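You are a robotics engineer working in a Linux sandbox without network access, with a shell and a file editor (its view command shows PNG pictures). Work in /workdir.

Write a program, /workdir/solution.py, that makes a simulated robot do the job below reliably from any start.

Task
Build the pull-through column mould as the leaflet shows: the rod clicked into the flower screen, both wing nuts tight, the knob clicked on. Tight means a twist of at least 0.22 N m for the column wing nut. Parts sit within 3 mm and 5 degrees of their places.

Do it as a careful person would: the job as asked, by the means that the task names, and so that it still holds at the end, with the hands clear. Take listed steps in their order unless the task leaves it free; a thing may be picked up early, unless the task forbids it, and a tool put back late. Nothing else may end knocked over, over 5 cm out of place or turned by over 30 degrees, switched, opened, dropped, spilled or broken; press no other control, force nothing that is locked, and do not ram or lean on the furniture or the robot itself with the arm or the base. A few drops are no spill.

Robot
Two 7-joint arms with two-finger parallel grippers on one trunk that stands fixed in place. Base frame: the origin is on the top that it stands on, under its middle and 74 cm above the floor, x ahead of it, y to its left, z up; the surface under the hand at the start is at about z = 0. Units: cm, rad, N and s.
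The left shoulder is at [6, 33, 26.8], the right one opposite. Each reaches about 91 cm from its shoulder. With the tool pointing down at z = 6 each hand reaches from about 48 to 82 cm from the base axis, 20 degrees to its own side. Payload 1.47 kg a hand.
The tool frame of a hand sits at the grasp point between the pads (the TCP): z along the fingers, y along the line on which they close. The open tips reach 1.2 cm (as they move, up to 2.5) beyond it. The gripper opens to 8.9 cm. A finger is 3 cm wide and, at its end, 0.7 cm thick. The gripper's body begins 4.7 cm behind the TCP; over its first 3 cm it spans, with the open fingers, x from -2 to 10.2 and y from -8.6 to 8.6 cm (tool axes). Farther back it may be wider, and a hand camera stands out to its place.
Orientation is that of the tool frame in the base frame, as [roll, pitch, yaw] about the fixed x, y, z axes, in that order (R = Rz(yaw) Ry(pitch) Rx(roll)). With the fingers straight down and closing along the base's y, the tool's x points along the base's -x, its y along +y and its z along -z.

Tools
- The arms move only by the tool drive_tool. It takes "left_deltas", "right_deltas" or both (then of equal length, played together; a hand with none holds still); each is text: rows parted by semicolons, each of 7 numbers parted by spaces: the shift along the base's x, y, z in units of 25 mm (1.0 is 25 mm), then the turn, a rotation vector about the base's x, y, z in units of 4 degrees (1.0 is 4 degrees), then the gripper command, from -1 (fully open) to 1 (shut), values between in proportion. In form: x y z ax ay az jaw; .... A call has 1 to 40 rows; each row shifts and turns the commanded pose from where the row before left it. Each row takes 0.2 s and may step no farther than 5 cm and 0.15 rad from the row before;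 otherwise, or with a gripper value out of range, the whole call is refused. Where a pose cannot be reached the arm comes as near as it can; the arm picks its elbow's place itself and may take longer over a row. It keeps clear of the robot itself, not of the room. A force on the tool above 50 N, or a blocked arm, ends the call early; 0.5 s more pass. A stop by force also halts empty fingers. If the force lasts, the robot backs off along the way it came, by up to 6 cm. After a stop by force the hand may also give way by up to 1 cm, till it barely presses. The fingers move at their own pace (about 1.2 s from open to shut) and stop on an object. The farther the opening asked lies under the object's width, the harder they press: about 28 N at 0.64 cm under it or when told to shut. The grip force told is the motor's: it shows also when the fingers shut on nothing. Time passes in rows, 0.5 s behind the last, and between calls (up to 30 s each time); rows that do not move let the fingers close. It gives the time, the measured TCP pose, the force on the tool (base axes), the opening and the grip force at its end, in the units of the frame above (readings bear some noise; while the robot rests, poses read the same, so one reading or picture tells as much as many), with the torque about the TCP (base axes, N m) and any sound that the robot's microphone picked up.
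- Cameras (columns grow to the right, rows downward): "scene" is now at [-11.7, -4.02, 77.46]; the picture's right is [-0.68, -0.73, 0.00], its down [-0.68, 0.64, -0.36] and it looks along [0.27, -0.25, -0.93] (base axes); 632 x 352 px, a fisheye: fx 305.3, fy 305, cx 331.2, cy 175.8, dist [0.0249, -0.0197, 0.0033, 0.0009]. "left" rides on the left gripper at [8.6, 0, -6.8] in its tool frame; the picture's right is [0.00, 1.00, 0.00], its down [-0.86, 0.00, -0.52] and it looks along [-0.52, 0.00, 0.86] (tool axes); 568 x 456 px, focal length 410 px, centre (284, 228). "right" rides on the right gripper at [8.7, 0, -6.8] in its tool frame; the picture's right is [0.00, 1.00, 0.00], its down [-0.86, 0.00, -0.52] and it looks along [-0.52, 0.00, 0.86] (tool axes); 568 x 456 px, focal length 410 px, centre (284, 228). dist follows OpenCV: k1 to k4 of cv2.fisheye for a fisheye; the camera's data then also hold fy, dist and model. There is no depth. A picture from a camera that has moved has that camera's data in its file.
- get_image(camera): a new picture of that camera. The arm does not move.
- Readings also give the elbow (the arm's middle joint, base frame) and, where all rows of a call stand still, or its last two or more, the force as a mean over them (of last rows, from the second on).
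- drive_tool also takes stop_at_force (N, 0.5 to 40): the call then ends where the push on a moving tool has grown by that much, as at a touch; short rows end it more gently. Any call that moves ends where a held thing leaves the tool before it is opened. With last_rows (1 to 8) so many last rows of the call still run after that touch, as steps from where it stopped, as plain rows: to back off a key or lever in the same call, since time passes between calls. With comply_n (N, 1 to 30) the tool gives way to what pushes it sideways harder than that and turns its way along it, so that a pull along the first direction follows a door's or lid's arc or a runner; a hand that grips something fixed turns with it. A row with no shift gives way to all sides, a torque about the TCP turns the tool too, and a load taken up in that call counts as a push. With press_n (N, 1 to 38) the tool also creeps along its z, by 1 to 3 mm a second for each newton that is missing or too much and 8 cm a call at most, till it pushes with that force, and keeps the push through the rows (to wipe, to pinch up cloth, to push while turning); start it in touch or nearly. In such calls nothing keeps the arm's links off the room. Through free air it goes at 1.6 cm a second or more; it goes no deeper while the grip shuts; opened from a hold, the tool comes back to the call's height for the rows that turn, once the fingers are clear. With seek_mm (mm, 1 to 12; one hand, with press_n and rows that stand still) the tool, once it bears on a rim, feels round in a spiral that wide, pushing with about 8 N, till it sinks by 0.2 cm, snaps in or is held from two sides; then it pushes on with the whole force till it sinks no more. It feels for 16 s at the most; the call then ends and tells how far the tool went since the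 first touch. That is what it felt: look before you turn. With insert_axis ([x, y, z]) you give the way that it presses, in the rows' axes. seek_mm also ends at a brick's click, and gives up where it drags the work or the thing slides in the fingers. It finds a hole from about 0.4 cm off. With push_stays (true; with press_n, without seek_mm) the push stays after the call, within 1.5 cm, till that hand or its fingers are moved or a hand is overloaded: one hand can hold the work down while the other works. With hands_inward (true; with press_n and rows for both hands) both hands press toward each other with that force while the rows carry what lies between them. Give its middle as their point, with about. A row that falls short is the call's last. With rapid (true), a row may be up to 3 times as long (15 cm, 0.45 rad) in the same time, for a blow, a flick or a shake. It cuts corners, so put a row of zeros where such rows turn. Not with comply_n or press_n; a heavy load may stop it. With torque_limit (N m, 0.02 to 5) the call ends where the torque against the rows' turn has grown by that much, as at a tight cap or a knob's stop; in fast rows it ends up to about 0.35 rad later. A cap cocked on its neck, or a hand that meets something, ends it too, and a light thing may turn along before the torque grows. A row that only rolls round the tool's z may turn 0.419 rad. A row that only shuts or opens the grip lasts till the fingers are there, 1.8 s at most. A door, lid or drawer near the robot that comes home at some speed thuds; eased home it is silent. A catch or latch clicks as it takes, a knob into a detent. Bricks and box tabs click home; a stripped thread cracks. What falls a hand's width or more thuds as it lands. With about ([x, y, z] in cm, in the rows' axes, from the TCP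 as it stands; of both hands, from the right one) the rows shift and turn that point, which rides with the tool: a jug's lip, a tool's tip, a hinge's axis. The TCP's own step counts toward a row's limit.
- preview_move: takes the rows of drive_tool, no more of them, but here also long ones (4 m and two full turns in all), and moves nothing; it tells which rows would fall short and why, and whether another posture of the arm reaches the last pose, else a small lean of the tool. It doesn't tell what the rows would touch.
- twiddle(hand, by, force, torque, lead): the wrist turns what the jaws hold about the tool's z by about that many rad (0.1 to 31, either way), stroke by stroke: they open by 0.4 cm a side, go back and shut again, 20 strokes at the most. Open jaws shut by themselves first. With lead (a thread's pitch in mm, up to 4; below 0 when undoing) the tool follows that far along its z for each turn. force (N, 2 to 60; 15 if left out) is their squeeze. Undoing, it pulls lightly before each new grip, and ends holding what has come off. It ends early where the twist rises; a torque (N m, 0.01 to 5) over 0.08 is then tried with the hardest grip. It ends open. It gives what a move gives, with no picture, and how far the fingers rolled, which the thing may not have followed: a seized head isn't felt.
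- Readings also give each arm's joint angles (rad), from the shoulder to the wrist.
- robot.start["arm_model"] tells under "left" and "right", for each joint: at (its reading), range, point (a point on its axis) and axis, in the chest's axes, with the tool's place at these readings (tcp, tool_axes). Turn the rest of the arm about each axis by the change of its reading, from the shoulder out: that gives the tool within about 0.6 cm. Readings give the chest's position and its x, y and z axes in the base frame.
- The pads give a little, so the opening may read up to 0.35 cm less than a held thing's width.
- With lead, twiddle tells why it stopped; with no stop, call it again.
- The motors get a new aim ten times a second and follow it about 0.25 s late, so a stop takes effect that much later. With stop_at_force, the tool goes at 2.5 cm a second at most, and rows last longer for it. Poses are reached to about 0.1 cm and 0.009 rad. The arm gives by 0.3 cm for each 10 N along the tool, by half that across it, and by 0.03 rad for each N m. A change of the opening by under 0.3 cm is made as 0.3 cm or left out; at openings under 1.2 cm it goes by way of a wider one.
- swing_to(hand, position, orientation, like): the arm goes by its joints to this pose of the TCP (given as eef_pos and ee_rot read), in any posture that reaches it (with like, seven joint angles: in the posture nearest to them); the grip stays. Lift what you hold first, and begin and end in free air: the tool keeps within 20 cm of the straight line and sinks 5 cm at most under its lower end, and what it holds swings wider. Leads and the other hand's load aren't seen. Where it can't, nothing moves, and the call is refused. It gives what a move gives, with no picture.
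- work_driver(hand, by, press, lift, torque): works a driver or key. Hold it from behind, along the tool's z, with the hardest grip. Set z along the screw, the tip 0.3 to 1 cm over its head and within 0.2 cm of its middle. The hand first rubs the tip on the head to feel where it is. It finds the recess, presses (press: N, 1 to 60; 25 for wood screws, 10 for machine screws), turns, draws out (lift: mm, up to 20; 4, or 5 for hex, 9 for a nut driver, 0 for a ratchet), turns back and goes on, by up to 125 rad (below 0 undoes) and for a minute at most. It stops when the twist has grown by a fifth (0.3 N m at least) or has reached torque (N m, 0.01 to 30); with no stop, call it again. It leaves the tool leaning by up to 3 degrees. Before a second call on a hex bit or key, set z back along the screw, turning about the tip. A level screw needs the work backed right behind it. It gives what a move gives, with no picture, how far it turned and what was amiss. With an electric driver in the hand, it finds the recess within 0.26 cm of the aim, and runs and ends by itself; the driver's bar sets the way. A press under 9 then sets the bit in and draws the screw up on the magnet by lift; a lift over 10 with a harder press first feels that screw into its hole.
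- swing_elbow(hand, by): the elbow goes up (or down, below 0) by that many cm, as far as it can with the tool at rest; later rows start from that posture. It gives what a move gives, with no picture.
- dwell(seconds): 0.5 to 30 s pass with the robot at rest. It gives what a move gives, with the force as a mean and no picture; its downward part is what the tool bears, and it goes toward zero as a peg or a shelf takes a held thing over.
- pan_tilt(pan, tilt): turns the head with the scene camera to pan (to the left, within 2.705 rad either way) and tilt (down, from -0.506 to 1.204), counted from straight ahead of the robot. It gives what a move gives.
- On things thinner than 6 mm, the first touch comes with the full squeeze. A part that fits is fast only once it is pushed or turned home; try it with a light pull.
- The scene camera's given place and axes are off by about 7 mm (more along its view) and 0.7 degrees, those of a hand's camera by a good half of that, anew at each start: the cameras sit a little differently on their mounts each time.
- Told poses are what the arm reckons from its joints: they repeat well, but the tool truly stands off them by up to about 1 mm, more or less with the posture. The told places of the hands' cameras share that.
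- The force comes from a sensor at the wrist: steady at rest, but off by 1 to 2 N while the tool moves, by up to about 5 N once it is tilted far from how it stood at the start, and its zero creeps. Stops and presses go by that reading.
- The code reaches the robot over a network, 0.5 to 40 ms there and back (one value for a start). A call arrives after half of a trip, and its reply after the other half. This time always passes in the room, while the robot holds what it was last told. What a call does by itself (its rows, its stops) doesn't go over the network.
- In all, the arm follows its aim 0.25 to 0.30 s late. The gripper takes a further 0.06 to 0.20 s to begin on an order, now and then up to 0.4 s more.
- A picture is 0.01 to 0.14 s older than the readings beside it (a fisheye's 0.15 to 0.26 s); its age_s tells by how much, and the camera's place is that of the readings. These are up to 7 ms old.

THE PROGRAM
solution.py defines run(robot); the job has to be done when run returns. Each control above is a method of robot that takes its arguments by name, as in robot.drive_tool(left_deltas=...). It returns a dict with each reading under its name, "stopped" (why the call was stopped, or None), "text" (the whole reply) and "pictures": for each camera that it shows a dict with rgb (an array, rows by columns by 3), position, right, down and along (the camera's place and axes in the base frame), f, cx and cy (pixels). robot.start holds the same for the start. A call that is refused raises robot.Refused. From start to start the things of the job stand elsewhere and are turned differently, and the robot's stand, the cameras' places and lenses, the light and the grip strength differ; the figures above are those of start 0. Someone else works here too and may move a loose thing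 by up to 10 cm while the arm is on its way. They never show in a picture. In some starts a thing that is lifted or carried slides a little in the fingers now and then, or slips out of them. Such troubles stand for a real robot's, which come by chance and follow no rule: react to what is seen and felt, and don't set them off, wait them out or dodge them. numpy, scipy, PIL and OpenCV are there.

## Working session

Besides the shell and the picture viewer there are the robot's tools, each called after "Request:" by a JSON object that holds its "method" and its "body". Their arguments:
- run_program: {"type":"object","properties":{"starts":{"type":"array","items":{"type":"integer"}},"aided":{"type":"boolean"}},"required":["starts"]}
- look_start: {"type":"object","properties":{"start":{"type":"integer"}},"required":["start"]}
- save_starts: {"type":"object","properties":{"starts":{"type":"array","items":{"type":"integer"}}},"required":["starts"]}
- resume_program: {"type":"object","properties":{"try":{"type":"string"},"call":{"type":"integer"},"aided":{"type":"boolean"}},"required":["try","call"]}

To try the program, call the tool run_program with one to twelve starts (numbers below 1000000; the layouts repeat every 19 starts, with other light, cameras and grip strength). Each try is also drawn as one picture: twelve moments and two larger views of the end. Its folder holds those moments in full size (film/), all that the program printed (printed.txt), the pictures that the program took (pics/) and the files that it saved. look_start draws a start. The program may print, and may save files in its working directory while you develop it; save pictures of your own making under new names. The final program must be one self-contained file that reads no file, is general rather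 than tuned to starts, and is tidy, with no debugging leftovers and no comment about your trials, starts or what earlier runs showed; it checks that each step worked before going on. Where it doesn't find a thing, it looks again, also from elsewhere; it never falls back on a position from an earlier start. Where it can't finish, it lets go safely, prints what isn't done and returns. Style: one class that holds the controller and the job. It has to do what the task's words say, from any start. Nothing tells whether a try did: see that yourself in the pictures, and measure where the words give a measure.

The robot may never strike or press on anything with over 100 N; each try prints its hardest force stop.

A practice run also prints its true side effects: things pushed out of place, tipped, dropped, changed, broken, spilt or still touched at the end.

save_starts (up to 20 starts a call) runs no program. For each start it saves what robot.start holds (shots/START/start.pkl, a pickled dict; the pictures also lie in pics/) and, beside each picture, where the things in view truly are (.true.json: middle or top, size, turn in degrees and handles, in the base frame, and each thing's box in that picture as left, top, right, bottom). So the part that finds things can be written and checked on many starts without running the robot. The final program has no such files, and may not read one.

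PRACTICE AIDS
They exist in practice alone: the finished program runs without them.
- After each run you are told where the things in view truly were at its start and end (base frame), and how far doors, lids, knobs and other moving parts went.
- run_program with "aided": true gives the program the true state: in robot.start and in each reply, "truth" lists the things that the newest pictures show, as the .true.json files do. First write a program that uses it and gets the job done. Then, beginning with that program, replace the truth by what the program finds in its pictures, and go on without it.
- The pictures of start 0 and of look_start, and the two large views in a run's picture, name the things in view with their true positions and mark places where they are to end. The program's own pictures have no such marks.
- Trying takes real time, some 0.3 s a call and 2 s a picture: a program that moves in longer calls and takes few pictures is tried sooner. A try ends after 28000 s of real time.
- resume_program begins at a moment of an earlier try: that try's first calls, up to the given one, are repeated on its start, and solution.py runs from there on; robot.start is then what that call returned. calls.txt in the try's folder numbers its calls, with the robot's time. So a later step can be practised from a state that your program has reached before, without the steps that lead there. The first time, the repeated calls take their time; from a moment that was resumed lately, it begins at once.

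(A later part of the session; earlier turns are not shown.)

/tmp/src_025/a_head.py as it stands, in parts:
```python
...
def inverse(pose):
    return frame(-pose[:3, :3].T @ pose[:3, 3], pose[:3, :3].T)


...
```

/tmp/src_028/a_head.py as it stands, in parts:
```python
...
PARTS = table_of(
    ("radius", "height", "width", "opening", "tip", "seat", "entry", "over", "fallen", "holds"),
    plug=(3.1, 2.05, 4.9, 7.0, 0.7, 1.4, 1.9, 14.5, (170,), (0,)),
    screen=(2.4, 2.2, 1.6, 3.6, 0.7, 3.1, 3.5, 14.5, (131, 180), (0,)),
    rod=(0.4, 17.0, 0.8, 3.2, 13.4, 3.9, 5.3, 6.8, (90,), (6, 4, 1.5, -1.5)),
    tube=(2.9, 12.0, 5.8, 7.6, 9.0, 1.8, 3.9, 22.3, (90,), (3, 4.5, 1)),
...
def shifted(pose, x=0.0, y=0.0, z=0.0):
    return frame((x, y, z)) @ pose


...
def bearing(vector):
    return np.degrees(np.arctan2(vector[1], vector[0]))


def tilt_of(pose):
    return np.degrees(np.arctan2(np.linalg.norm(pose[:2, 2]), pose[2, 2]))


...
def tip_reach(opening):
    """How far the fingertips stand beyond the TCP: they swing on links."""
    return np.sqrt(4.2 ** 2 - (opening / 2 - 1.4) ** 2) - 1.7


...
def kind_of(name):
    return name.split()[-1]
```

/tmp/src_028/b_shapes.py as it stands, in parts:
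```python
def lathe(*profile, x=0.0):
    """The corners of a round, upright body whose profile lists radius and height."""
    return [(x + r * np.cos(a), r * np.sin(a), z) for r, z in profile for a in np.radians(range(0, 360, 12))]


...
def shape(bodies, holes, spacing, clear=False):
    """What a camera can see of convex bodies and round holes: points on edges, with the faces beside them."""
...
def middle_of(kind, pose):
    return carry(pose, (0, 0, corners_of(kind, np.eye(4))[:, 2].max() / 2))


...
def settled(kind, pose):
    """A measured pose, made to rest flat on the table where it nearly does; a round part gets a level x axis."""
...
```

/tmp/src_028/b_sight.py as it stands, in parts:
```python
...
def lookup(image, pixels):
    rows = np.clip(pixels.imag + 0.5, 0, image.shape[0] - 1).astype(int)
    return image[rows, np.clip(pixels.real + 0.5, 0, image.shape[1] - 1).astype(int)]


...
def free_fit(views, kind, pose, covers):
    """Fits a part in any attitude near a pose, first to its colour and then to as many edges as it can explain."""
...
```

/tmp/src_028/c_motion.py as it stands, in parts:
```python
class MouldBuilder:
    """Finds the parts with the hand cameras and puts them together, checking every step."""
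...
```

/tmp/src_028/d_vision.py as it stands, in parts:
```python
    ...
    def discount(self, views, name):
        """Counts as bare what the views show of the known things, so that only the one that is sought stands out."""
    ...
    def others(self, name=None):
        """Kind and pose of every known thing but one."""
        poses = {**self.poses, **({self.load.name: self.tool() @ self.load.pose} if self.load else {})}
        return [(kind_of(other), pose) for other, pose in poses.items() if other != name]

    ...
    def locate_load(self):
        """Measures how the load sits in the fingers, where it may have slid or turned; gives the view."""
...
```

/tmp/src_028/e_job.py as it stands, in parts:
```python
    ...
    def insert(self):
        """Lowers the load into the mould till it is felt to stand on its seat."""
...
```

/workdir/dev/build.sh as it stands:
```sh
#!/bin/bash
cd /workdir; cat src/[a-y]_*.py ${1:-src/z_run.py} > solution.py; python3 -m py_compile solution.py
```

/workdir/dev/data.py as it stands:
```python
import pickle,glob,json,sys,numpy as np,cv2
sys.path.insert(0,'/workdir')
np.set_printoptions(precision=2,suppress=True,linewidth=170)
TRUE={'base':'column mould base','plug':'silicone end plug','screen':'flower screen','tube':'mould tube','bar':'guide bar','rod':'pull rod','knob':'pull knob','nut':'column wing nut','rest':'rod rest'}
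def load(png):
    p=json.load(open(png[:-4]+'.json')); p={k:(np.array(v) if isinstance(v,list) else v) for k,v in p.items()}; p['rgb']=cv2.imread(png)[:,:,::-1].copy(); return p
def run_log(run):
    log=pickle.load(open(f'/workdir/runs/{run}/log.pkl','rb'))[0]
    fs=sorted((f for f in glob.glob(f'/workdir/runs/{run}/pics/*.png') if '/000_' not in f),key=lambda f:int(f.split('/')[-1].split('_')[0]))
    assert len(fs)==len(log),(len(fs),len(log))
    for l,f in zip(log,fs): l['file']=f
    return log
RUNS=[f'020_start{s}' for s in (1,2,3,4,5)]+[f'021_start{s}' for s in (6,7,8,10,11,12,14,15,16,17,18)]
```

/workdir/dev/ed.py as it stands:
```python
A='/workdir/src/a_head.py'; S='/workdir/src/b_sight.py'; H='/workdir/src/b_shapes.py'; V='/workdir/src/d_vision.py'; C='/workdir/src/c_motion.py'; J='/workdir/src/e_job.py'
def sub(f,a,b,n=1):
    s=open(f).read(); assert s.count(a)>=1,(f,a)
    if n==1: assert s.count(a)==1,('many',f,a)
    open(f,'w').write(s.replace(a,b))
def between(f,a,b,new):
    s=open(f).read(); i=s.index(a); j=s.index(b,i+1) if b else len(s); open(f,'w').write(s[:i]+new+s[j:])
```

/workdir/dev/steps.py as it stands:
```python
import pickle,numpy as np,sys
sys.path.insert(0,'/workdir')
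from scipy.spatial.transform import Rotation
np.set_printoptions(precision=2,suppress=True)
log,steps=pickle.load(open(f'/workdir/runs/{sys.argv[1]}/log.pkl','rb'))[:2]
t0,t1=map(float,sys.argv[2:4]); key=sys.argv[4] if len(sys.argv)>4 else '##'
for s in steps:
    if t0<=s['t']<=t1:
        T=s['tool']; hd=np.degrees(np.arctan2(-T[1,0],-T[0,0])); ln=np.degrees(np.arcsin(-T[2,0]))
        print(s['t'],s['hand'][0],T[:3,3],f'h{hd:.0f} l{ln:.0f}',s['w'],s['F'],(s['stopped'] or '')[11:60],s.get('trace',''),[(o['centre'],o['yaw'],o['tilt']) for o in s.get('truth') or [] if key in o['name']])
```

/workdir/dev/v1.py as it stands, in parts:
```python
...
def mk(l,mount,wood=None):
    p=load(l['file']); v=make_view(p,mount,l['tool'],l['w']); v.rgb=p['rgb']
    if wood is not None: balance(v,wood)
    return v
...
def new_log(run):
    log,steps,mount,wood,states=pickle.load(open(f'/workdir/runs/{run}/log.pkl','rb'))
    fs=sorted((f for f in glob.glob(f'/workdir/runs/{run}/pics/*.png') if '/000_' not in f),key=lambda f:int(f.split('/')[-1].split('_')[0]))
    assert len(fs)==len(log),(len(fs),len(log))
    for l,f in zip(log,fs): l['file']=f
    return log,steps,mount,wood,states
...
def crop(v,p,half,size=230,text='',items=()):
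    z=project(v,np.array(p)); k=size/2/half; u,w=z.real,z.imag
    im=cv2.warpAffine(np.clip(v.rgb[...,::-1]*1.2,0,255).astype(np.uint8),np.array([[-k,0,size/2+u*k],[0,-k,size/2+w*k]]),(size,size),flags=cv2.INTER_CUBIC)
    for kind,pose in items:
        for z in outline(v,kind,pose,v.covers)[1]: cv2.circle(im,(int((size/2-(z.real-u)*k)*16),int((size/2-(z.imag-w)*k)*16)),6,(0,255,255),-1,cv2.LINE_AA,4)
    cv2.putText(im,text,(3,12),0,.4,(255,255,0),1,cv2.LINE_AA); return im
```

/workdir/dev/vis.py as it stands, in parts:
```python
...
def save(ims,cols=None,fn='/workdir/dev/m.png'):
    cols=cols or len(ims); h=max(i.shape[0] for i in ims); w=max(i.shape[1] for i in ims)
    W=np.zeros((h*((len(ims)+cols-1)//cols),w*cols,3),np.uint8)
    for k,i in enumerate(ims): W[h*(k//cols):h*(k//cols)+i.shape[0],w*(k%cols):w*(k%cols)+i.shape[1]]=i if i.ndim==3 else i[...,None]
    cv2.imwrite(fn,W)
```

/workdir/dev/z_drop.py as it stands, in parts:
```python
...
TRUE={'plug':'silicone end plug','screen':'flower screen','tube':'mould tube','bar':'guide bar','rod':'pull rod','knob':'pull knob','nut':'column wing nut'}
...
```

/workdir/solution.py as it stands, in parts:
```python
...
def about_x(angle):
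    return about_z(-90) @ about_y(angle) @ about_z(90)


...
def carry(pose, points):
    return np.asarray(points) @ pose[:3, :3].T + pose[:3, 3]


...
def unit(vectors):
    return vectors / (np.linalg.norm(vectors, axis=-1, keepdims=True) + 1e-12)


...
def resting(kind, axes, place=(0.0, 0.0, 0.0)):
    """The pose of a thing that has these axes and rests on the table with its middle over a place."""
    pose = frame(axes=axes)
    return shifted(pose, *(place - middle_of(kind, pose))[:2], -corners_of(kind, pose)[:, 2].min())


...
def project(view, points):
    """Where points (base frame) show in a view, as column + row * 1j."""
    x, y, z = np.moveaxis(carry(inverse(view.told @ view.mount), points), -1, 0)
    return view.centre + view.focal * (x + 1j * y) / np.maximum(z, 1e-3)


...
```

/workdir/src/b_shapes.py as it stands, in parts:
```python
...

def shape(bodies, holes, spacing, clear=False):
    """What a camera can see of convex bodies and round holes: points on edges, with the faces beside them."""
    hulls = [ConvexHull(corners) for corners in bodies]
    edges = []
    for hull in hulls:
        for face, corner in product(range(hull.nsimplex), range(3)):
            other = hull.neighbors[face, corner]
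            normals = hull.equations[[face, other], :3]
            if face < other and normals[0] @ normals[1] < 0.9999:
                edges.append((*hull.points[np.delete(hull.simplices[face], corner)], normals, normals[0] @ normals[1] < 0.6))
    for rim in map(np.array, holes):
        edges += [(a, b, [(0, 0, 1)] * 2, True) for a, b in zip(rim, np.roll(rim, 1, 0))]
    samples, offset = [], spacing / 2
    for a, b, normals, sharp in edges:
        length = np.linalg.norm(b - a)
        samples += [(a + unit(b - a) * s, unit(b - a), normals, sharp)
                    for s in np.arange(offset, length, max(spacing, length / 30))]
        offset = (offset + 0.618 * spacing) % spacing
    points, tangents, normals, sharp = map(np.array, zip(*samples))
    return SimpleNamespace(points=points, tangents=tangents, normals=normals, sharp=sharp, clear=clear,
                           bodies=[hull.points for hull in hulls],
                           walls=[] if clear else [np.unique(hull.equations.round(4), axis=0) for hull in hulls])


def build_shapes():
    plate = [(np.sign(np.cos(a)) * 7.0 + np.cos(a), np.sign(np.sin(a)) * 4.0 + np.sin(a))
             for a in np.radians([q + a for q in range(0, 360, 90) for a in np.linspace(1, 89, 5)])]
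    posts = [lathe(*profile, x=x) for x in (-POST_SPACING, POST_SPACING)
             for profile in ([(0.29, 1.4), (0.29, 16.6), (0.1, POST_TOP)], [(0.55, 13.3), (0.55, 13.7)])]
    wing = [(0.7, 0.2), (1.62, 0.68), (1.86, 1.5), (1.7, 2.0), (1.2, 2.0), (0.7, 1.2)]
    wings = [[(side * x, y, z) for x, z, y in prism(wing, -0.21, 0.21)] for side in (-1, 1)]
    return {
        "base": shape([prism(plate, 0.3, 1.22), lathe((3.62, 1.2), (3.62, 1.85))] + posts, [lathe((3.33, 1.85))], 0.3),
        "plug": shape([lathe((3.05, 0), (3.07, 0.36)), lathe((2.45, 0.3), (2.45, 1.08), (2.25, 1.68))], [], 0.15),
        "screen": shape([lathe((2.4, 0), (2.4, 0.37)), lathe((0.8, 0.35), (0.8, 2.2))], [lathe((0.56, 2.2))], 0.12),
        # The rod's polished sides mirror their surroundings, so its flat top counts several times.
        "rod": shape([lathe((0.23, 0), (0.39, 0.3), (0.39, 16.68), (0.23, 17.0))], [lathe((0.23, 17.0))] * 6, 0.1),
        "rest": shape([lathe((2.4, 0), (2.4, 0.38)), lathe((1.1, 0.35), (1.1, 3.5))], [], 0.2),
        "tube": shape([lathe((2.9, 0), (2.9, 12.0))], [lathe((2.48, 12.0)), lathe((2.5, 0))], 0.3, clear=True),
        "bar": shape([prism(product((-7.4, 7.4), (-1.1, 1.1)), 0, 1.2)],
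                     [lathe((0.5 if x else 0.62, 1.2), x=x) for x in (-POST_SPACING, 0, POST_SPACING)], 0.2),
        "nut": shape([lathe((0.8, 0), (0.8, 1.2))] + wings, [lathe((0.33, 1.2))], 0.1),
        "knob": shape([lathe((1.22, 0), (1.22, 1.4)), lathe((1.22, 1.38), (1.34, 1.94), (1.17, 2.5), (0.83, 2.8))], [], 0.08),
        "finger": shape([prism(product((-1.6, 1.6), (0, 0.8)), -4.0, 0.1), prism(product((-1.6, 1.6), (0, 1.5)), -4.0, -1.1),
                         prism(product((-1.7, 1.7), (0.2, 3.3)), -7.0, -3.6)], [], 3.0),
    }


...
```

View /workdir/dev/m.png

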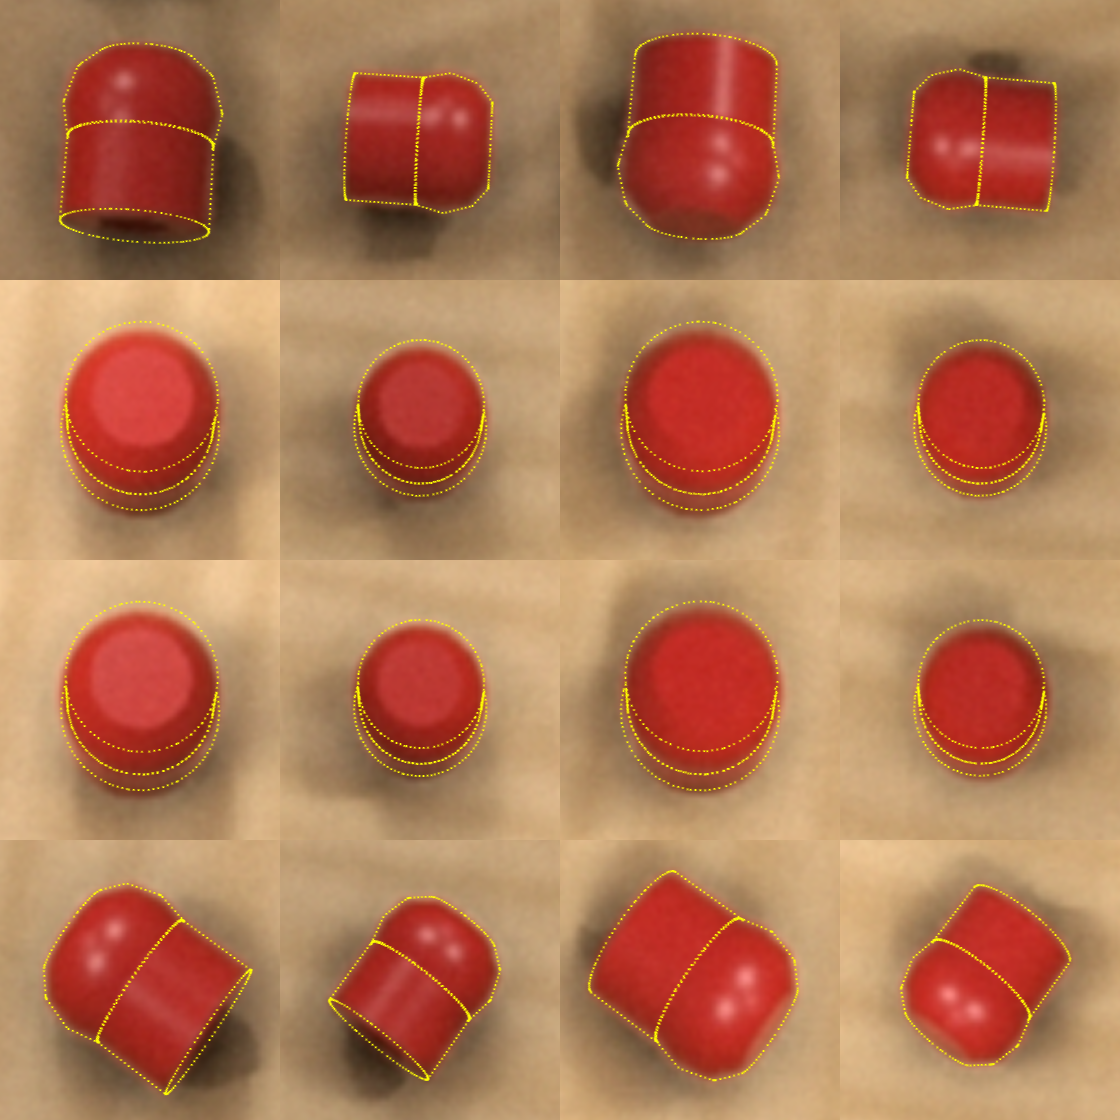

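```bash
cd /workdir/dev; cat > t35.py <<'E'
from v1 import *
np.set_printoptions(precision=2,suppress=True)
ims=[]
for r in ['028_start56','028_start52','028_start51']:
    log,steps,mount,wood,states=new_log(r)
    ts=[s['t'] for s in steps for t in s.get('trace',[]) if t[0]=='tight']
    t0=ts[0] if r.endswith('51') else ts[1]
    i0=[i for i,l in enumerate(log) if l['t']>t0][0]
    for l in [log[i0-1],log[i0],log[i0+2],log[i0+3]]:
        tr=[t for t in steps[l['step']].get('trace',[]) if t[0]=='check']
        if not tr: continue
        p=tr[0][3]; k=kind_of(tr[0][1])
        print(r,l['t'],tr[0][1],round(tr[0][2],2),middle_of(k,p),round(bearing(p[:3,0])),[(o['centre'],o['tilt'],o['yaw']) for o in l['truth'] if o['name'] in (TRUE['nut'],TRUE['base'])])
        v=mk(l,mount[l['hand']],wood[l['hand']])
        if not r.endswith('51'): ims.append(crop(v,middle_of(k,p),80 if l['tool'][2,3]<35 else 35,300,items=[(k,p)]))
save(ims,4)
E
python3 t35.py; python3 steps.py 028_start56 84 104 plug | grep -v "^ " | sed 's/, array.*//' | cut -c1-160
```

```text
028_start56 657.2 second nut 0.5 [ 9.27  0.89 16.  ] -154 [([15.3, 1.2, 8.5], 0, 3.0), ([21.3, 1.5, 16.0], 0, -159.0), ([9.3, 0.9, 16.0], 0, -153.0)]
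028_start56 707.1 second nut 0.33 [ 9.26  0.92 16.  ] 171 [([15.3, 1.2, 8.5], 0, 3.0), ([21.3, 1.5, 16.0], 0, -160.0), ([9.3, 0.9, 16.0], 0, 171.0)]
028_start56 717.1 second nut 0.39 [ 9.25  1.04 16.39] 169 [([15.3, 1.2, 8.5], 0, 3.0), ([21.3, 1.5, 16.0], 0, -160.0), ([9.3, 0.9, 16.0], 0, 171.0)]
028_start56 724.4 second nut 0.2 [ 9.42  0.7  16.87] 145 [([15.3, 1.2, 8.5], 0, 3.0), ([21.3, 1.5, 16.0], 0, -160.0), ([9.3, 0.9, 16.0], 0, 171.0)]
028_start52 651.7 second nut 0.6 [ 11.41 -11.06  16.  ] -123 [([16.8, -8.4, 8.5], 0, -153.0), ([22.1, -5.7, 16.0], 0, 11.0), ([11.4, -11.1, 16.0], 0, 57.0)]
028_start52 695.4 second nut 0.38 [ 11.39 -11.08  16.  ] -149 [([16.8, -8.4, 8.5], 0, -153.0), ([22.1, -5.7, 16.0], 0, 11.0), ([11.4, -11.1, 16.0], 0, 31.0)]
028_start52 720.3 second nut 0.45 [ 11.41 -11.07  16.31] -146 [([16.8, -8.4, 8.5], 0, -153.0), ([22.1, -5.7, 16.0], 0, 11.0), ([11.4, -11.1, 16.0], 0, 31.0)]
028_start52 743.9 second nut 0.45 [ 11.28 -11.16  16.21] -149 [([16.8, -8.4, 8.5], 0, -153.0), ([22.1, -5.7, 16.0], 0, 11.0), ([11.4, -11.1, 16.0], 0, 31.0)]
028_start51 461.7 first nut 0.73 [40.37 -7.83 16.  ] 24 [([34.3, -7.4, 8.5], 0, -5.0), ([40.3, -7.8, 16.0], 0, -156.0), ([45.8, -24.6, 1.0], 0, -172.0)]
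028_start51 532.8 first nut 0.54 [40.   -7.92 16.  ] -48 [([34.1, -6.5, 8.5], 0, -14.0), ([40.0, -8.0, 16.0], 0, 132.0), ([45.8, -24.6, 1.0], 0, -172.0)]
028_start51 545.7 second nut 0.74 [ 46.04 -24.5    1.  ] 8 [([34.1, -6.5, 8.5], 0, -14.0), ([45.8, -24.6, 1.0], 0, -172.0)]
84.4 r [ 16.79 -14.92   3.12] h-120 l-0 4.74 [0.3, -0.6, 0.4]   [([16.8, -15.0, 1.0], -30.0, 0)]
85.9 r [ 16.75 -15.02   7.59] h-120 l-0 4.74 [-0.1, -0.4, -0.6]   [([16.7, -15.1, 5.5], -30.0, 0)]
86.7 r [ 16.76 -15.01   7.58] h-120 l-0 4.74 [-0.1, -0.2, -0.7]  [('held', 'plug', np.float64(0.6079242704420614)
90.4 r [15.42  1.32 20.19] h-148 l-0 4.66 [-0.1, -0.2, -0.3]   [([15.4, 1.2, 17.9], -57.0, 2)]
91.2 r [15.44  1.34 20.15] h-148 l-0 4.66 [0.0, 0.0, -0.4]  [('held', 'plug', np.float64(0.6527164874927626)
92.1 r [15.39  1.32 17.92] h-148 l-1 4.59 [-0.2, -0.3, -0.3]   [([15.4, 1.2, 15.3], -57.0, 6)]
97.3 r [15.42  1.29  6.51] h-148 l-2 4.59 [-0.1, -0.2, -0.3]   [([15.4, 1.2, 3.9], -57.0, 6)]
98.0 r [15.43  1.29  6.53] h-148 l-2 4.59 [-0.2, -0.2, -0.4]  [('held', 'plug', np.float64(0.4523148796753368)
99.0 r [15.26  1.27  6.27] h-148 l-4 4.59 [0.0, -0.1, -0.5]   [([15.4, 1.2, 3.7], -57.0, 7)]
99.7 r [15.27  1.25  6.27] h-148 l-4 4.59 [0.0, -0.2, -0.4]   [([15.4, 1.2, 3.7], -57.0, 6)]
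101.2 r [15.14  1.47  5.9 ] h-148 l-4 3.74 [-1.3, 0.6, 1.2] row 4 (right hand): the held thing left the tool;  [([15.5, 1.1, 3.0], -57.0, 10)]
104.0 r [15.21  1.38 37.99] h-148 l-4 4.0 [0.1, 0.3, 0.0]   [([15.3, 1.2, 2.4], -58.0, 0)]
```

View /workdir/dev/m.png

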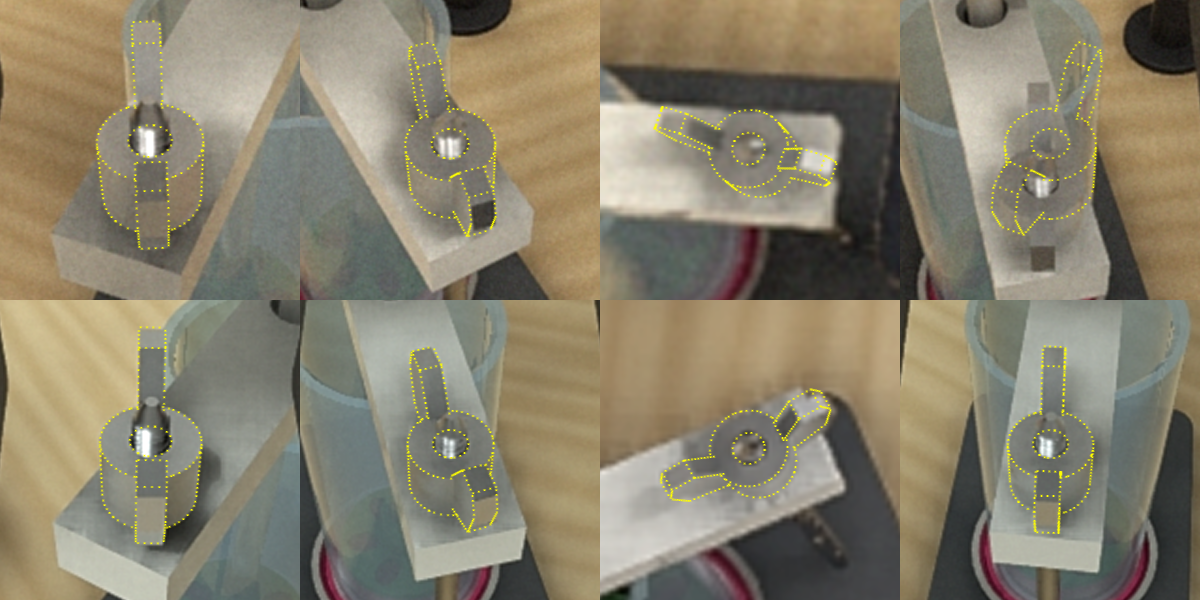

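```bash
cd /workdir/dev; cat > t36.py <<'E'
from v1 import *
np.set_printoptions(precision=2,suppress=True)
import sys
r,t0,t1=sys.argv[1],float(sys.argv[2]),float(sys.argv[3])
log,steps,mount,wood,states=new_log(r)
last=None
for i,s in enumerate(steps[:-1]):
    if t0<s['t']<t1 and not np.allclose(s['aim'],steps[i+1]['aim']):
        print(s['t'],s['tool'][:3,3],round(bearing(s['tool'][:3,0]),1),s['w'],s['F'],s['T'][2],[(o['centre'][:2],o['yaw']) for o in s['truth'] if o['name'] in (TRUE['base'],) or (o['name']==TRUE['nut'] and np.linalg.norm(o['centre'][:2]-s['tool'][:2,3])<3)])
E
python3 t36.py 028_start51 461 533
cat > t37.py <<'E'
from v1 import *
for r in sorted(glob.glob('/workdir/runs/02[2578]*')):
    try: log,steps,mount,wood,states=new_log(r.split('/')[-1])
    except Exception: continue
    S=[s for s in steps if s['load']=='plug']
    o=lambda s:[o for o in s['truth'] if o['name']==TRUE['plug']]
    S=[s for s in S if o(s)]
    if S and r.split('/')[-1][:3] in('022','028'): print(r.split('/')[-1],S[0]['g'],[(s['w'],o(s)[0]['tilt'],round(s['tool'][2,3]-tip_reach(s['w'])-o(s)[0]['centre'][2]+1.02,2).item()) for s in S[:7:2]])
E
python3 t37.py
```

```text
461.7 [40.33 -7.84 18.23] 28.2 4.77 [0.1, 0.3, 0.2] -0.01 [([34.3, -7.4], -5.0), ([40.3, -7.8], -156.0)]
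462.5 [40.35 -7.83 17.94] 28.2 4.77 [-0.1, 0.1, 0.3] 0.0 [([34.3, -7.4], -5.0), ([40.3, -7.8], -156.0)]
463.3 [40.35 -7.95 17.84] 28.2 4.77 [0.1, 0.1, 0.3] -0.01 [([34.3, -7.4], -5.0), ([40.3, -7.8], -156.0)]
464.0 [40.33 -7.82 17.84] 28.2 4.77 [0.2, 0.1, 0.5] 0.0 [([34.3, -7.4], -5.0), ([40.3, -7.8], -156.0)]
464.7 [40.34 -7.94 17.93] 28.2 4.77 [0.0, 0.2, 0.3] -0.01 [([34.3, -7.4], -5.0), ([40.3, -7.8], -156.0)]
465.5 [40.22 -7.84 17.91] 28.2 4.77 [0.1, 0.1, 0.4] -0.01 [([34.3, -7.4], -5.0), ([40.3, -7.8], -156.0)]
472.6 [40.23 -7.85 17.91] 28.2 1.61 [0.4, 0.2, 0.1] 0.0 [([34.3, -7.4], -5.0), ([40.3, -7.8], -156.0)]
475.3 [40.23 -7.84 17.91] 22.2 1.61 [-0.4, 0.0, 0.3] 0.01 [([34.3, -7.4], -5.0), ([40.3, -7.8], -159.0)]
477.9 [40.23 -7.83 17.91] 16.2 1.61 [-0.1, 0.9, 0.5] -0.04 [([34.3, -7.4], -5.0), ([40.3, -7.8], -160.0)]
480.4 [40.22 -7.82 17.9 ] 10.0 1.55 [0.1, 0.5, 0.5] -0.05 [([34.3, -7.4], -5.0), ([40.3, -7.8], -160.0)]
483.0 [40.22 -7.81 17.9 ] 4.3 1.55 [0.4, 0.3, 0.3] -0.01 [([34.3, -7.4], -5.0), ([40.3, -7.8], -161.0)]
485.6 [40.22 -7.8  17.9 ] -1.8 1.55 [0.1, 0.2, 0.5] 0.03 [([34.3, -7.4], -5.0), ([40.3, -7.8], -164.0)]
488.3 [40.23 -7.8  17.9 ] -7.7 1.55 [0.7, 0.0, 0.2] 0.1 [([34.3, -7.4], -5.0), ([40.3, -7.8], -168.0)]
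490.9 [40.24 -7.83 17.9 ] -13.8 1.55 [2.3, 0.6, 0.0] 0.11 [([34.3, -7.4], -5.0), ([40.3, -7.9], -174.0)]
493.5 [40.25 -7.84 17.9 ] -19.7 1.55 [2.1, 0.2, 0.4] 0.14 [([34.3, -7.4], -5.0), ([40.3, -7.9], -179.0)]
496.1 [40.26 -7.83 17.89] -25.7 1.55 [-1.3, -1.2, 5.4] 0.16 [([34.3, -7.4], -5.0), ([40.3, -7.9], 175.0)]
498.7 [40.26 -7.83 17.87] -31.3 1.55 [0.8, -0.5, 2.6] 0.18 [([34.3, -7.4], -5.0), ([40.3, -7.9], 169.0)]
501.3 [40.28 -7.83 17.85] -37.8 1.55 [-3.8, -1.9, 11.5] 0.2 [([34.3, -7.4], -5.0), ([40.3, -7.9], 163.0)]
505.7 [40.3  -7.85 17.81] -43.5 1.55 [-0.9, 0.6, 7.3] 0.19 [([34.3, -7.4], -5.0), ([40.3, -7.9], 157.0)]
508.3 [40.27 -7.86 17.76] -49.8 1.55 [-0.3, 0.3, 4.1] 0.24 [([34.3, -7.4], -5.0), ([40.3, -7.9], 151.0)]
512.8 [40.3  -7.9  17.74] -54.0 1.55 [-3.2, -1.2, 8.8] 0.22 [([34.3, -7.4], -5.0), ([40.3, -7.9], 147.0)]
517.2 [40.26 -8.   17.68] -59.0 1.55 [4.7, -1.2, 0.8] 0.11 [([34.3, -7.4], -6.0), ([40.3, -8.0], 142.0)]
519.8 [40.08 -7.98 17.66] -64.5 1.61 [-4.4, -3.7, 6.3] 0.25 [([34.2, -7.1], -9.0), ([40.1, -8.0], 137.0)]
524.2 [39.97 -7.91 17.67] -67.8 1.61 [-6.5, -1.6, 6.9] 0.31 [([34.1, -6.7], -13.0), ([40.0, -8.0], 134.0)]
528.7 [39.98 -7.93 17.67] -69.7 1.61 [-5.0, 0.2, 5.7] 0.3 [([34.1, -6.5], -14.0), ([40.0, -8.0], 132.0)]
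531.2 [40.   -7.97 17.67] -66.7 4.77 [0.0, 0.3, 0.4] 0.0 [([34.1, -6.5], -14.0), ([40.0, -8.0], 132.0)]
022_start10 26.7 [(4.72, 0, 0.7), (4.72, 1, 0.66), (4.72, 1, 0.69), (4.72, 1, 0.72)]
022_start11 20.0 [(4.72, 0, 0.7), (4.72, 1, 0.71), (4.72, 0, 0.79), (4.72, 0, 0.78)]
022_start13 26.3 [(4.71, 0, 0.76), (4.71, 0, 0.76), (4.71, 0, 0.69), (4.71, 1, 0.73)]
022_start16 23.9 [(4.76, 0, 0.75), (4.76, 1, 0.76), (4.76, 1, 0.69), (4.76, 1, 0.69)]
022_start17 26.4 [(4.72, 0, 0.7), (4.72, 1, 0.74), (4.72, 1, 0.71), (4.72, 1, 0.7)]
022_start4 22.1 [(4.76, 0, 0.64), (4.76, 0, 0.64), (4.76, 0, 0.67), (4.76, 0, 0.69)]
022_start8 26.4 [(4.76, 0, 0.7), (3.91, 145, 19.76)]
022_start9 26.5 [(4.77, 0, 0.81), (4.77, 1, 0.79), (4.77, 0, 0.82), (4.77, 0, 0.84)]
028_start10 25.7 [(4.72, 0, 0.76), (4.72, 0, 0.74), (4.72, 1, 0.77), (3.93, 0, 10.67)]
028_start11 20.2 [(4.72, 0, 0.68), (4.72, 0, 0.74), (4.72, 0, 0.71), (4.72, 1, 0.68)]
028_start17 26.6 [(4.72, 0, 0.69), (4.72, 3, 0.88), (4.72, 6, 1.1), (4.72, 2, 1.07)]
028_start50 26.5 [(4.77, 0, 0.71), (4.77, 0, 0.68), (4.77, 1, 0.69), (4.77, 0, 0.67)]
028_start51 26.1 [(4.77, 0, 0.76), (4.77, 0, 0.83), (4.77, 0, 0.8), (4.77, 1, 0.81)]
028_start52 26.0 [(4.74, 0, 0.75), (4.74, 0, 0.77), (4.74, 0, 0.7), (4.74, 0, 0.77)]
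028_start53 26.1 [(4.75, 0, 0.7), (4.75, 1, 0.78), (4.75, 1, 0.77), (4.75, 1, 0.78)]
028_start54 26.1 [(4.75, 0, 0.72), (4.75, 1, 0.73), (4.75, 1, 0.74), (4.75, 0, 0.71)]
028_start55 25.1 [(4.76, 0, 0.8), (4.76, 0, 0.76), (4.76, 0, 0.83), (4.76, 0, 0.82)]
028_start56 26.0 [(4.74, 0, 0.72), (4.66, 2, 0.91), (4.59, 6, 1.24), (4.59, 6, 1.15)]
028_start8 27.0 [(4.76, 0, 0.72), (4.76, 1, 0.69), (4.76, 1, 0.73), (4.76, 1, 0.75)]
028_start9 26.1 [(4.77, 0, 0.66), (4.77, 0, 0.61), (4.77, 0, 0.72), (4.77, 0, 0.64)]
```

```bash
cd /workdir/dev; cat > t38.py <<'E'
from v1 import *
import solution
np.set_printoptions(precision=2,suppress=True)
hs=np.arange(1.6,3.0,0.1); acc=np.zeros(len(hs)); n=0
for r in ['028_start8','028_start10','028_start11','028_start51','028_start52','028_start53']:
    log,steps,mount,wood,states=new_log(r)
    for l in [l for l in log if l['load'] and l['load'][0]=='rod'][:3]:
        v=mk(l,mount[l['hand']],wood[l['hand']])
        p=[t[3] for t in steps[l['step']].get('trace',[]) if t[0]=='held'][0]
        eye=carry(inverse(p),(v.told@v.mount)[:3,3]); d=unit(eye[:2])*0.39
        px=project(v,carry(p,[(*d,h) for h in hs]))
        acc+=np.sqrt(ndimage.map_coordinates(np.abs(v.edges),[px.imag,px.real],order=1)); n+=1
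print(np.c_[hs,100*acc/n].T)
ims=[]
for r in sorted(glob.glob('/workdir/runs/027*')):
    try: log,steps,mount,wood,states=new_log(r.split('/')[-1])
    except Exception as e: continue
    L=[l for l in log if any(o['name']==TRUE['knob'] and o['tilt']>170 and np.linalg.norm(o['centre'][:2]-l['tool'][:2,3])<3 for o in l['truth']) and 20<l['tool'][2,3]<33]
    print(r,len(L))
    for l in L[:4]:
        o=[o for o in l['truth'] if o['name']==TRUE['knob']][0]
        v=mk(l,mount[l['hand']],wood[l['hand']])
        ims.append(crop(v,o['centre'],32,280,items=[('knob',resting('knob',about_x(180),np.array(o['centre'])))]))
save(ims[:8],4)
E
python3 t38.py; cat t15.py
```

```text
[[ 1.6   1.7   1.8   1.9   2.    2.1   2.2   2.3   2.4   2.5   2.6   2.7   2.8   2.9 ]
 [ 3.23  2.94  2.71  2.6   2.79  5.44  9.98 14.11 15.44 12.68  8.51  4.99  3.71  2.66]]
/workdir/runs/027_start0 0
/workdir/runs/027_start1 124
/workdir/runs/027_start14 0
/workdir/runs/027_start2 132
/workdir/runs/027_start5 0
/workdir/runs/027_start7 0
from t14 import *
out={}
for d in drops():
    if sys.argv[2:] and not any(a in d.run+d.name for a in sys.argv[2:]): continue
    m=setup(d); V=d.views(); t=time.time(); m.discount(V,d.name)
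    ok=m.find(d.name,V[:2],(0,*FALLEN_TILTS[d.kind])); s,p=m.tr[-1][2:4]; note=''
    if not ok or np.linalg.norm((middle_of(d.kind,p)-d.o['centre'])[:2])>3:
        note='MISS'; ok=m.find(d.name,V[2:],(0,*FALLEN_TILTS[d.kind])); 
        if not ok: print(d.run[9:],d.name,'LOST',round(s,2)); continue
    F=sorted(m.examine(d.name,V),key=lambda f:-f[0]); out[d.run,tuple(d.o['centre'])]=F[0][1]
    print(d.run[9:],d.kind,d.o['tilt'],d.o['centre'][2],'|',note,round(s,2),(middle_of(d.kind,F[0][1])-d.o['centre']).round(1),*[f'{tilt_of(f[3]):.0f}>{tilt_of(f[1]):.0f}:{f[0]*100:.0f},{f[2]*100:.0f}' for f in F[:5]],round(time.time()-t),'s')
pickle.dump(out,open(f'/tmp/fit{sys.argv[1]}.pkl','wb'))
```

View /workdir/dev/m.png

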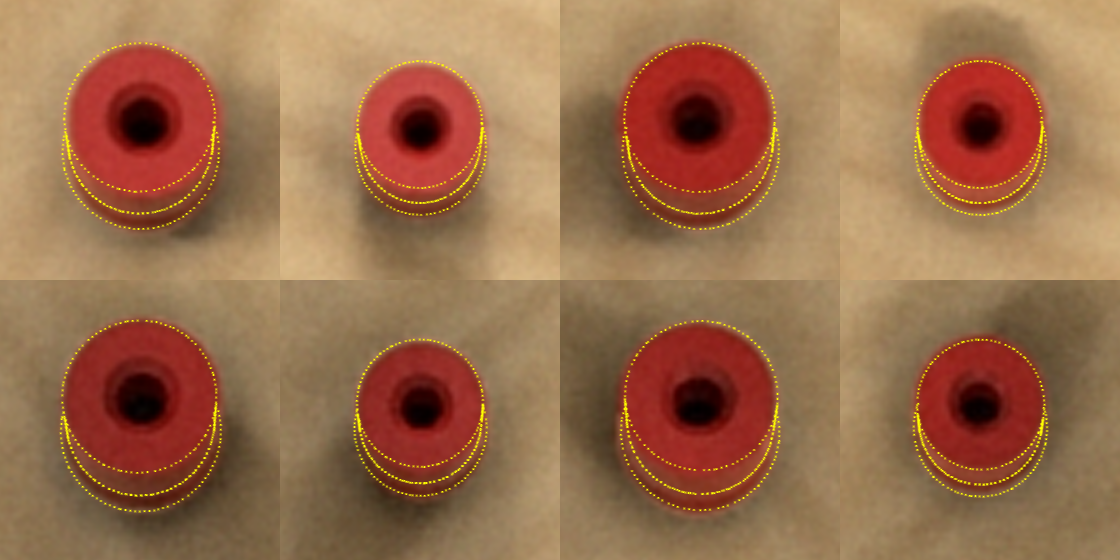

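```bash
cd /workdir/dev; cat > t39.py <<'E'
# offline test of free_fit on all logged examinations
from v1 import *
import time
np.set_printoptions(precision=2,suppress=True)
def cases():
    for r in sorted(glob.glob('/workdir/runs/02[578]*')+glob.glob('/workdir/runs/029*')+glob.glob('/workdir/runs/03*')):
        r=r.split('/')[-1]
        try: log,steps,mount,wood,states=new_log(r)
        except Exception: continue
        seen={}
        for i,l in enumerate(log):
            for t in steps[l['step']].get('trace',[]):
                if t[0]=='examine' and l['truth']:
                    k=kind_of(t[1]); o=[o for x in log[i-3:i+1] for o in x['truth'] if o['name']==TRUE[k] and np.linalg.norm(o['centre'][:2]-middle_of(k,l['poses'][t[1]])[:2])<3]
                    if not o: continue
                    key=(k,o[0]['tilt']//30); seen[key]=seen.get(key,0)+1
                    if seen[key]<=2: yield r,t[1],o[0],log[i-5:i+1],mount,wood
if __name__=='__main__':
  for n,(r,name,o,L,mount,wood) in enumerate(cases()):
    if n%2!=int(sys.argv[1]) or (sys.argv[2:] and kind_of(name) not in sys.argv[2:]): continue
    m=MouldBuilder.__new__(MouldBuilder); m.poses=dict(L[-1]['poses']); m.load=None; k=kind_of(name); t=time.time()
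    V=m.discount([mk(l,mount[l['hand']],wood[l['hand']]) for l in L],name)
    p,s=free_fit(V,k,m.poses[name],m.others(name)); p=settled(k,p)
    d=abs(tilt_of(p)-o['tilt']); d=min(d,abs(180-tilt_of(p)-o['tilt'])) if k in('rod','tube','bar') else d
    print(r[1:3]+r[9:].rjust(3),k,o['tilt'],round(tilt_of(p)),round(s,2),middle_of(k,p)-o['centre'],'BAD'*bool(d>12))
E
cd /workdir; python3 - <<'E'
import sys; sys.path.insert(0,'dev')
from ed import *
sub(H,'''def shape(bodies, holes, spacing, clear=False):
    """What a camera can see of convex bodies and round holes: points on edges, with the faces beside them."""''','''def shape(bodies, rings, spacing, clear=False):
    """What a camera can see of convex bodies and of rings on them: points on edges, with the faces beside them."""''')
sub(H,'''    for rim in map(np.array, holes):
        edges += [(a, b, [(0, 0, 1)] * 2, True) for a, b in zip(rim, np.roll(rim, 1, 0))]''','''    for ring in map(np.array, rings):
        edges += [(a, b, [(0, 0, 1 if a[2] else -1)] * 2, True) for a, b in zip(ring, np.roll(ring, 1, 0))]''')
sub(H,'''        "rod": shape([lathe((0.23, 0), (0.39, 0.3), (0.39, 16.68), (0.23, 17.0))], [lathe((0.23, 17.0))] * 6, 0.1),''','''        "rod": shape([lathe((0.23, 0), (0.39, 0.3), (0.39, 16.68), (0.23, 17.0))],
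                     [lathe((0.39, 2.38))] + [lathe((0.23, 17.0))] * 6, 0.1),''')
sub(H,'''        "knob": shape([lathe((1.22, 0), (1.22, 1.4)), lathe((1.22, 1.38), (1.34, 1.94), (1.17, 2.5), (0.83, 2.8))], [], 0.08),''','''        "knob": shape([lathe((1.22, 0), (1.22, 1.9)), lathe((0.9, 0.8), (1.22, 1.38), (1.34, 1.94), (1.17, 2.5), (0.83, 2.8))],
                      [lathe((0.83, 2.8)), lathe((0.6, 0)), lathe((0.41, 0))], 0.08),''')
E
dev/build.sh dev/z_log.py; cd dev; export OMP_NUM_THREADS=1; (python3 t39.py 0 knob rod > /tmp/a0 & python3 t39.py 1 knob rod > /tmp/a1; wait); sort -k3 /tmp/a0 /tmp/a1
```

```text
25  0 knob 0 0 0.65 [ 0.04 -0.12  0.  ] 
25  0 knob 0 0 0.66 [ 0.05 -0.12  0.  ] 
28 17 knob 0 0 0.72 [-0.07  0.03  0.  ] 
28 17 knob 0 0 0.72 [0.02 0.01 0.  ] 
27  5 knob 0 0 0.73 [0.05 0.07 0.  ] 
27  7 knob 0 0 0.77 [ 0.08 -0.05  0.  ] 
25 12 knob 0 0 0.79 [ 0.01 -0.04  0.  ] 
27  1 knob 143 145 0.83 [ 0.07  0.04 -0.09] 
27  1 knob 180 180 0.82 [0.07 0.02 0.  ] 
27  1 knob 180 180 0.82 [0.08 0.01 0.  ] 
27  2 knob 180 180 0.83 [ 0.05 -0.02  0.  ] 
27  2 knob 180 180 0.83 [ 0.06 -0.02  0.  ] 
28 17 knob 86 88 0.75 [ 0.01 -0.    0.01] 
28 17 knob 88 88 0.78 [-0.04  0.04  0.01] 
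27  7 knob 89 88 0.78 [ 0.04 -0.19  0.01] 
25 12 knob 89 88 0.8 [-0.06  0.04  0.01] 
27  7 rod 90 90 0.42 [ 0.07 -0.18 -0.01] 
27  1 rod 90 90 0.45 [-0.04 -0.13 -0.01] 
25  5 rod 90 90 0.48 [ 0.08  0.11 -0.01] 
27  1 rod 90 90 0.48 [-0.01 -0.14 -0.01] 
25  1 rod 90 90 0.49 [ 0.03 -0.01 -0.01] 
27 14 rod 90 90 0.53 [ 0.18 -0.04 -0.01] 
27  0 rod 90 90 0.53 [-0.06 -0.01 -0.01] 
25  0 rod 90 90 0.54 [ 0.06 -0.02 -0.01] 
27  5 rod 90 90 0.54 [ 0.13 -0.06 -0.01] 
27  2 rod 90 90 0.61 [ 0.16 -0.1  -0.01] 
25 12 rod 90 90 0.62 [ 0.   -0.01 -0.01] 
```

```bash
cd /workdir/dev; export OMP_NUM_THREADS=1; cat > t40.py <<'E'
# locate_load offline, with made-up slides
from v1 import *
np.set_printoptions(precision=2,suppress=True)
from collections import defaultdict
class M(MouldBuilder):
    def __init__(s): pass
    def look(s): return s.v
    def tool(s,hand=None): return s.T
    def trace(s,*a): s.tr=a
res=defaultdict(list)
for n,r in enumerate(sorted(glob.glob('/workdir/runs/02[28]*'))):
    r=r.split('/')[-1]
    try: log,steps,mount,wood,states=new_log(r)
    except Exception: continue
    for name in sys.argv[1:]:
      for l in [l for l in log if l['load'] and kind_of(l['load'][0])==name][1:3]:
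        k=name
        P=l['tool']@l['load'][1]
        o=[o for o in l['truth'] if o['name']==TRUE[k] and np.linalg.norm(o['centre'][:2]-P[:2,3])<2]
        if not o or (r=='028_start9' and k=='tube'): continue
        o=o[0]; P=shifted(P,z=o['centre'][2]-middle_of(k,P)[2]-(0.18 if k=='plug' else 0))
        m=M(); m.v=mk(l,mount[l['hand']],wood[l['hand']]); m.T=l['tool']; out=[]
        for dz in (0,0.5,1.0,2.0,-1.0):
            m.load=SimpleNamespace(name=l['load'][0],width=PARTS[k].width,pose=inverse(m.T)@shifted(P,z=dz))
            m.locate_load(); out.append((m.T@m.load.pose)[2,3]-P[2,3])
            if not dz: sh=m.tr[2]
        res[k].append(out+[sh])
        if abs(out[0])>0.2 or abs(out[1])>0.25 or abs(out[2])>.25: print(r,k,l['t'],np.array(out),round(sh,2))
for k,v in res.items(): v=np.array(v); print(k,len(v),'bad',(np.abs(v[:,:5])>0.25).sum(0),'median',np.median(v,0),'sd',v[:,0].std().round(2),'min share',v[:,5].min().round(2))
E
(python3 t40.py rod knob nut > /tmp/a0 & python3 t40.py plug screen tube bar > /tmp/a1; wait); cat /tmp/a0 /tmp/a1
```

```text
022_start13 rod 149.1 [-0.06 -0.06  1.36  1.95 -0.06] 0.65
022_start16 rod 160.9 [0.04 0.04 1.37 1.87 0.04] 0.56
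028_start11 rod 161.8 [-0.05 -0.05  1.23  1.96 -0.05] 0.6
028_start11 rod 164.3 [0.04 0.04 1.34 2.01 0.04] 0.59
028_start17 rod 177.8 [-0.01 -0.01  1.19  1.88 -0.01] 0.48
028_start17 nut 336.7 [-0.21 -0.14 -0.19 -0.14 -0.08] 0.62
028_start52 rod 177.8 [-0.01  2.56  1.    2.32 -0.01] 0.56
028_start54 rod 166.4 [-0.04 -0.04  1.26  2.07 -0.04] 0.61
028_start55 rod 215.6 [0.03 0.29 0.03 0.03 0.03] 0.65
rod 38 bad [ 0  2  7 25  0] median [-0.04 -0.04 -0.03  1.96 -0.04  0.65] sd 0.04 min share 0.48
nut 32 bad [0 0 0 0 1] median [-0.02 -0.02 -0.02 -0.04 -0.03  0.66] sd 0.05 min share 0.55
knob 26 bad [0 0 0 0 0] median [-0.06 -0.06 -0.07 -0.08 -0.04  0.78] sd 0.04 min share 0.66
028_start56 plug 98.0 [-0.32 -0.37 -0.3  -0.21 -0.31] 0.45
plug 37 bad [1 1 1 0 5] median [-0.1  -0.12 -0.09 -0.09 -0.13  0.69] sd 0.06 min share 0.45
screen 38 bad [0 0 0 0 0] median [-0.07 -0.05 -0.09 -0.08 -0.07  0.75] sd 0.03 min share 0.54
tube 32 bad [0 0 0 2 1] median [-0.    0.   -0.   -0.   -0.    0.56] sd 0.04 min share 0.45
bar 32 bad [0 0 0 1 1] median [-0.01 -0.   -0.    0.   -0.    0.7 ] sd 0.05 min share 0.57
```

```bash
cd /workdir; export OMP_NUM_THREADS=1; for v in '[lathe((0.39, 2.38))] * 4' '[lathe((0.39, 0.3)), lathe((0.39, 2.38))] * 3' ; do cp src/b_shapes.py /tmp/h.py; python3 - "$v" <<'E'
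import sys; sys.path.insert(0,'dev')
from ed import *
sub(H,'[lathe((0.39, 2.38))]',sys.argv[1])
E
dev/build.sh dev/z_log.py; (cd dev; python3 t40.py rod); cp /tmp/h.py src/b_shapes.py; done
```

```text
022_start9 rod 158.3 [-0.   -0.    1.34  2.22 -0.  ] 0.65
028_start17 rod 177.8 [-0.01 -0.01  1.28  1.86 -0.01] 0.47
028_start52 rod 177.8 [-0.01  2.3   1.4   2.31 -0.01] 0.49
rod 38 bad [ 0  1  3 19  0] median [-0.04 -0.04 -0.04  0.83 -0.04  0.64] sd 0.04 min share 0.47
022_start11 rod 164.8 [0.02 0.02 2.14 2.12 0.02] 0.6
028_start11 rod 161.8 [-0.05 -0.05  1.98  1.97 -0.05] 0.56
028_start17 rod 175.5 [-0.01 -0.01  1.97  1.97 -0.01] 0.61
028_start17 rod 177.8 [-0.   -0.   -1.73  1.91 -1.69] 0.46
028_start52 rod 175.3 [ 2.32  0.24  2.32  2.32 -0.04] 0.58
028_start52 rod 177.8 [2.35 0.28 0.41 2.35 0.28] 0.57
028_start54 rod 166.4 [-0.03 -0.03  1.23  2.09 -0.03] 0.59
028_start56 rod 168.8 [0.02 0.02 0.32 0.02 0.02] 0.46
028_start9 rod 179.8 [ 0.29  0.29  0.37  2.17 -0.  ] 0.4
rod 38 bad [ 3  2  9 22  2] median [-0.04 -0.04 -0.04  1.97 -0.04  0.64] sd 0.53 min share 0.4
```

```bash
cd /workdir; dev/build.sh dev/z_log.py; cd dev; cat > t41.py <<'E'
from v1 import *
np.set_printoptions(precision=2,suppress=True,linewidth=200)
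rows=[];out=[]
for n,r in enumerate(sorted(glob.glob('/workdir/runs/02[2578]*'))):
    r=r.split('/')[-1]
    try: log,steps,mount,wood,states=new_log(r)
    except Exception: continue
    for l in [l for l in log if l['load'] and l['load'][0]=='rod'][0:3]:
        P=l['tool']@l['load'][1]
        o=[o for o in l['truth'] if o['name']==TRUE['rod'] and np.linalg.norm(o['centre'][:2]-P[:2,3])<2]
        if not o: continue
        o=o[0]; P=shifted(P,z=o['centre'][2]-middle_of('rod',P)[2])
        v=mk(l,mount[l['hand']],wood[l['hand']])
        hs=np.arange(-3,8,0.1)
        d=0.39*unit(carry(inverse(P),v.told[:3,3])[:2])
        px=project(v,carry(P,[(*d,h) for h in hs]))
        rows.append(lookup(v.rgb,px))
        w=lookup(v.tones,px)
        k=np.r_[np.ones(15),np.zeros(1),-np.ones(15)]/15
        s=ndimage.correlate1d(w[:,1],k)
        out.append((hs[s.argmax()],s.max(),s[np.abs(hs-2.4)>1.2].max()))
        if abs(out[-1][0]-2.4)>0.21: print(r,l['t'],o['tilt'],np.array(out[-1]))
out=np.array(out); print(len(out),np.percentile(out,[0,5,50,95,100],axis=0))
save([cv2.resize(np.array(rows)[...,::-1].astype(np.uint8),None,fx=8,fy=6,interpolation=0)])
E
python3 t41.py
```

```text
025_start0 402.1 1 [1.6  0.08 0.06]
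025_start1 330.6 0 [-1.3   0.05  0.05]
025_start12 418.5 0 [6.1  0.08 0.08]
025_start5 365.3 0 [1.6  1.07 0.79]
025_start5 485.7 1 [1.5  0.91 0.59]
027_start0 746.5 0 [2.1  0.55 0.14]
027_start5 632.3 0 [2.7  0.48 0.2 ]
027_start5 638.4 0 [2.7  0.57 0.27]
027_start5 640.8 0 [2.8  0.42 0.25]
028_start52 175.3 1 [2.7  0.51 0.24]
028_start52 177.8 1 [2.7  0.48 0.22]
028_start56 161.2 1 [2.7  0.46 0.24]
028_start56 166.4 1 [2.7  0.45 0.22]
028_start56 168.8 1 [2.8  0.41 0.23]
79 [[-1.3   0.05  0.03]
 [ 2.05  0.41  0.06]
 [ 2.4   0.51  0.12]
 [ 2.7   0.61  0.24]
 [ 6.1   1.07  0.79]]
```

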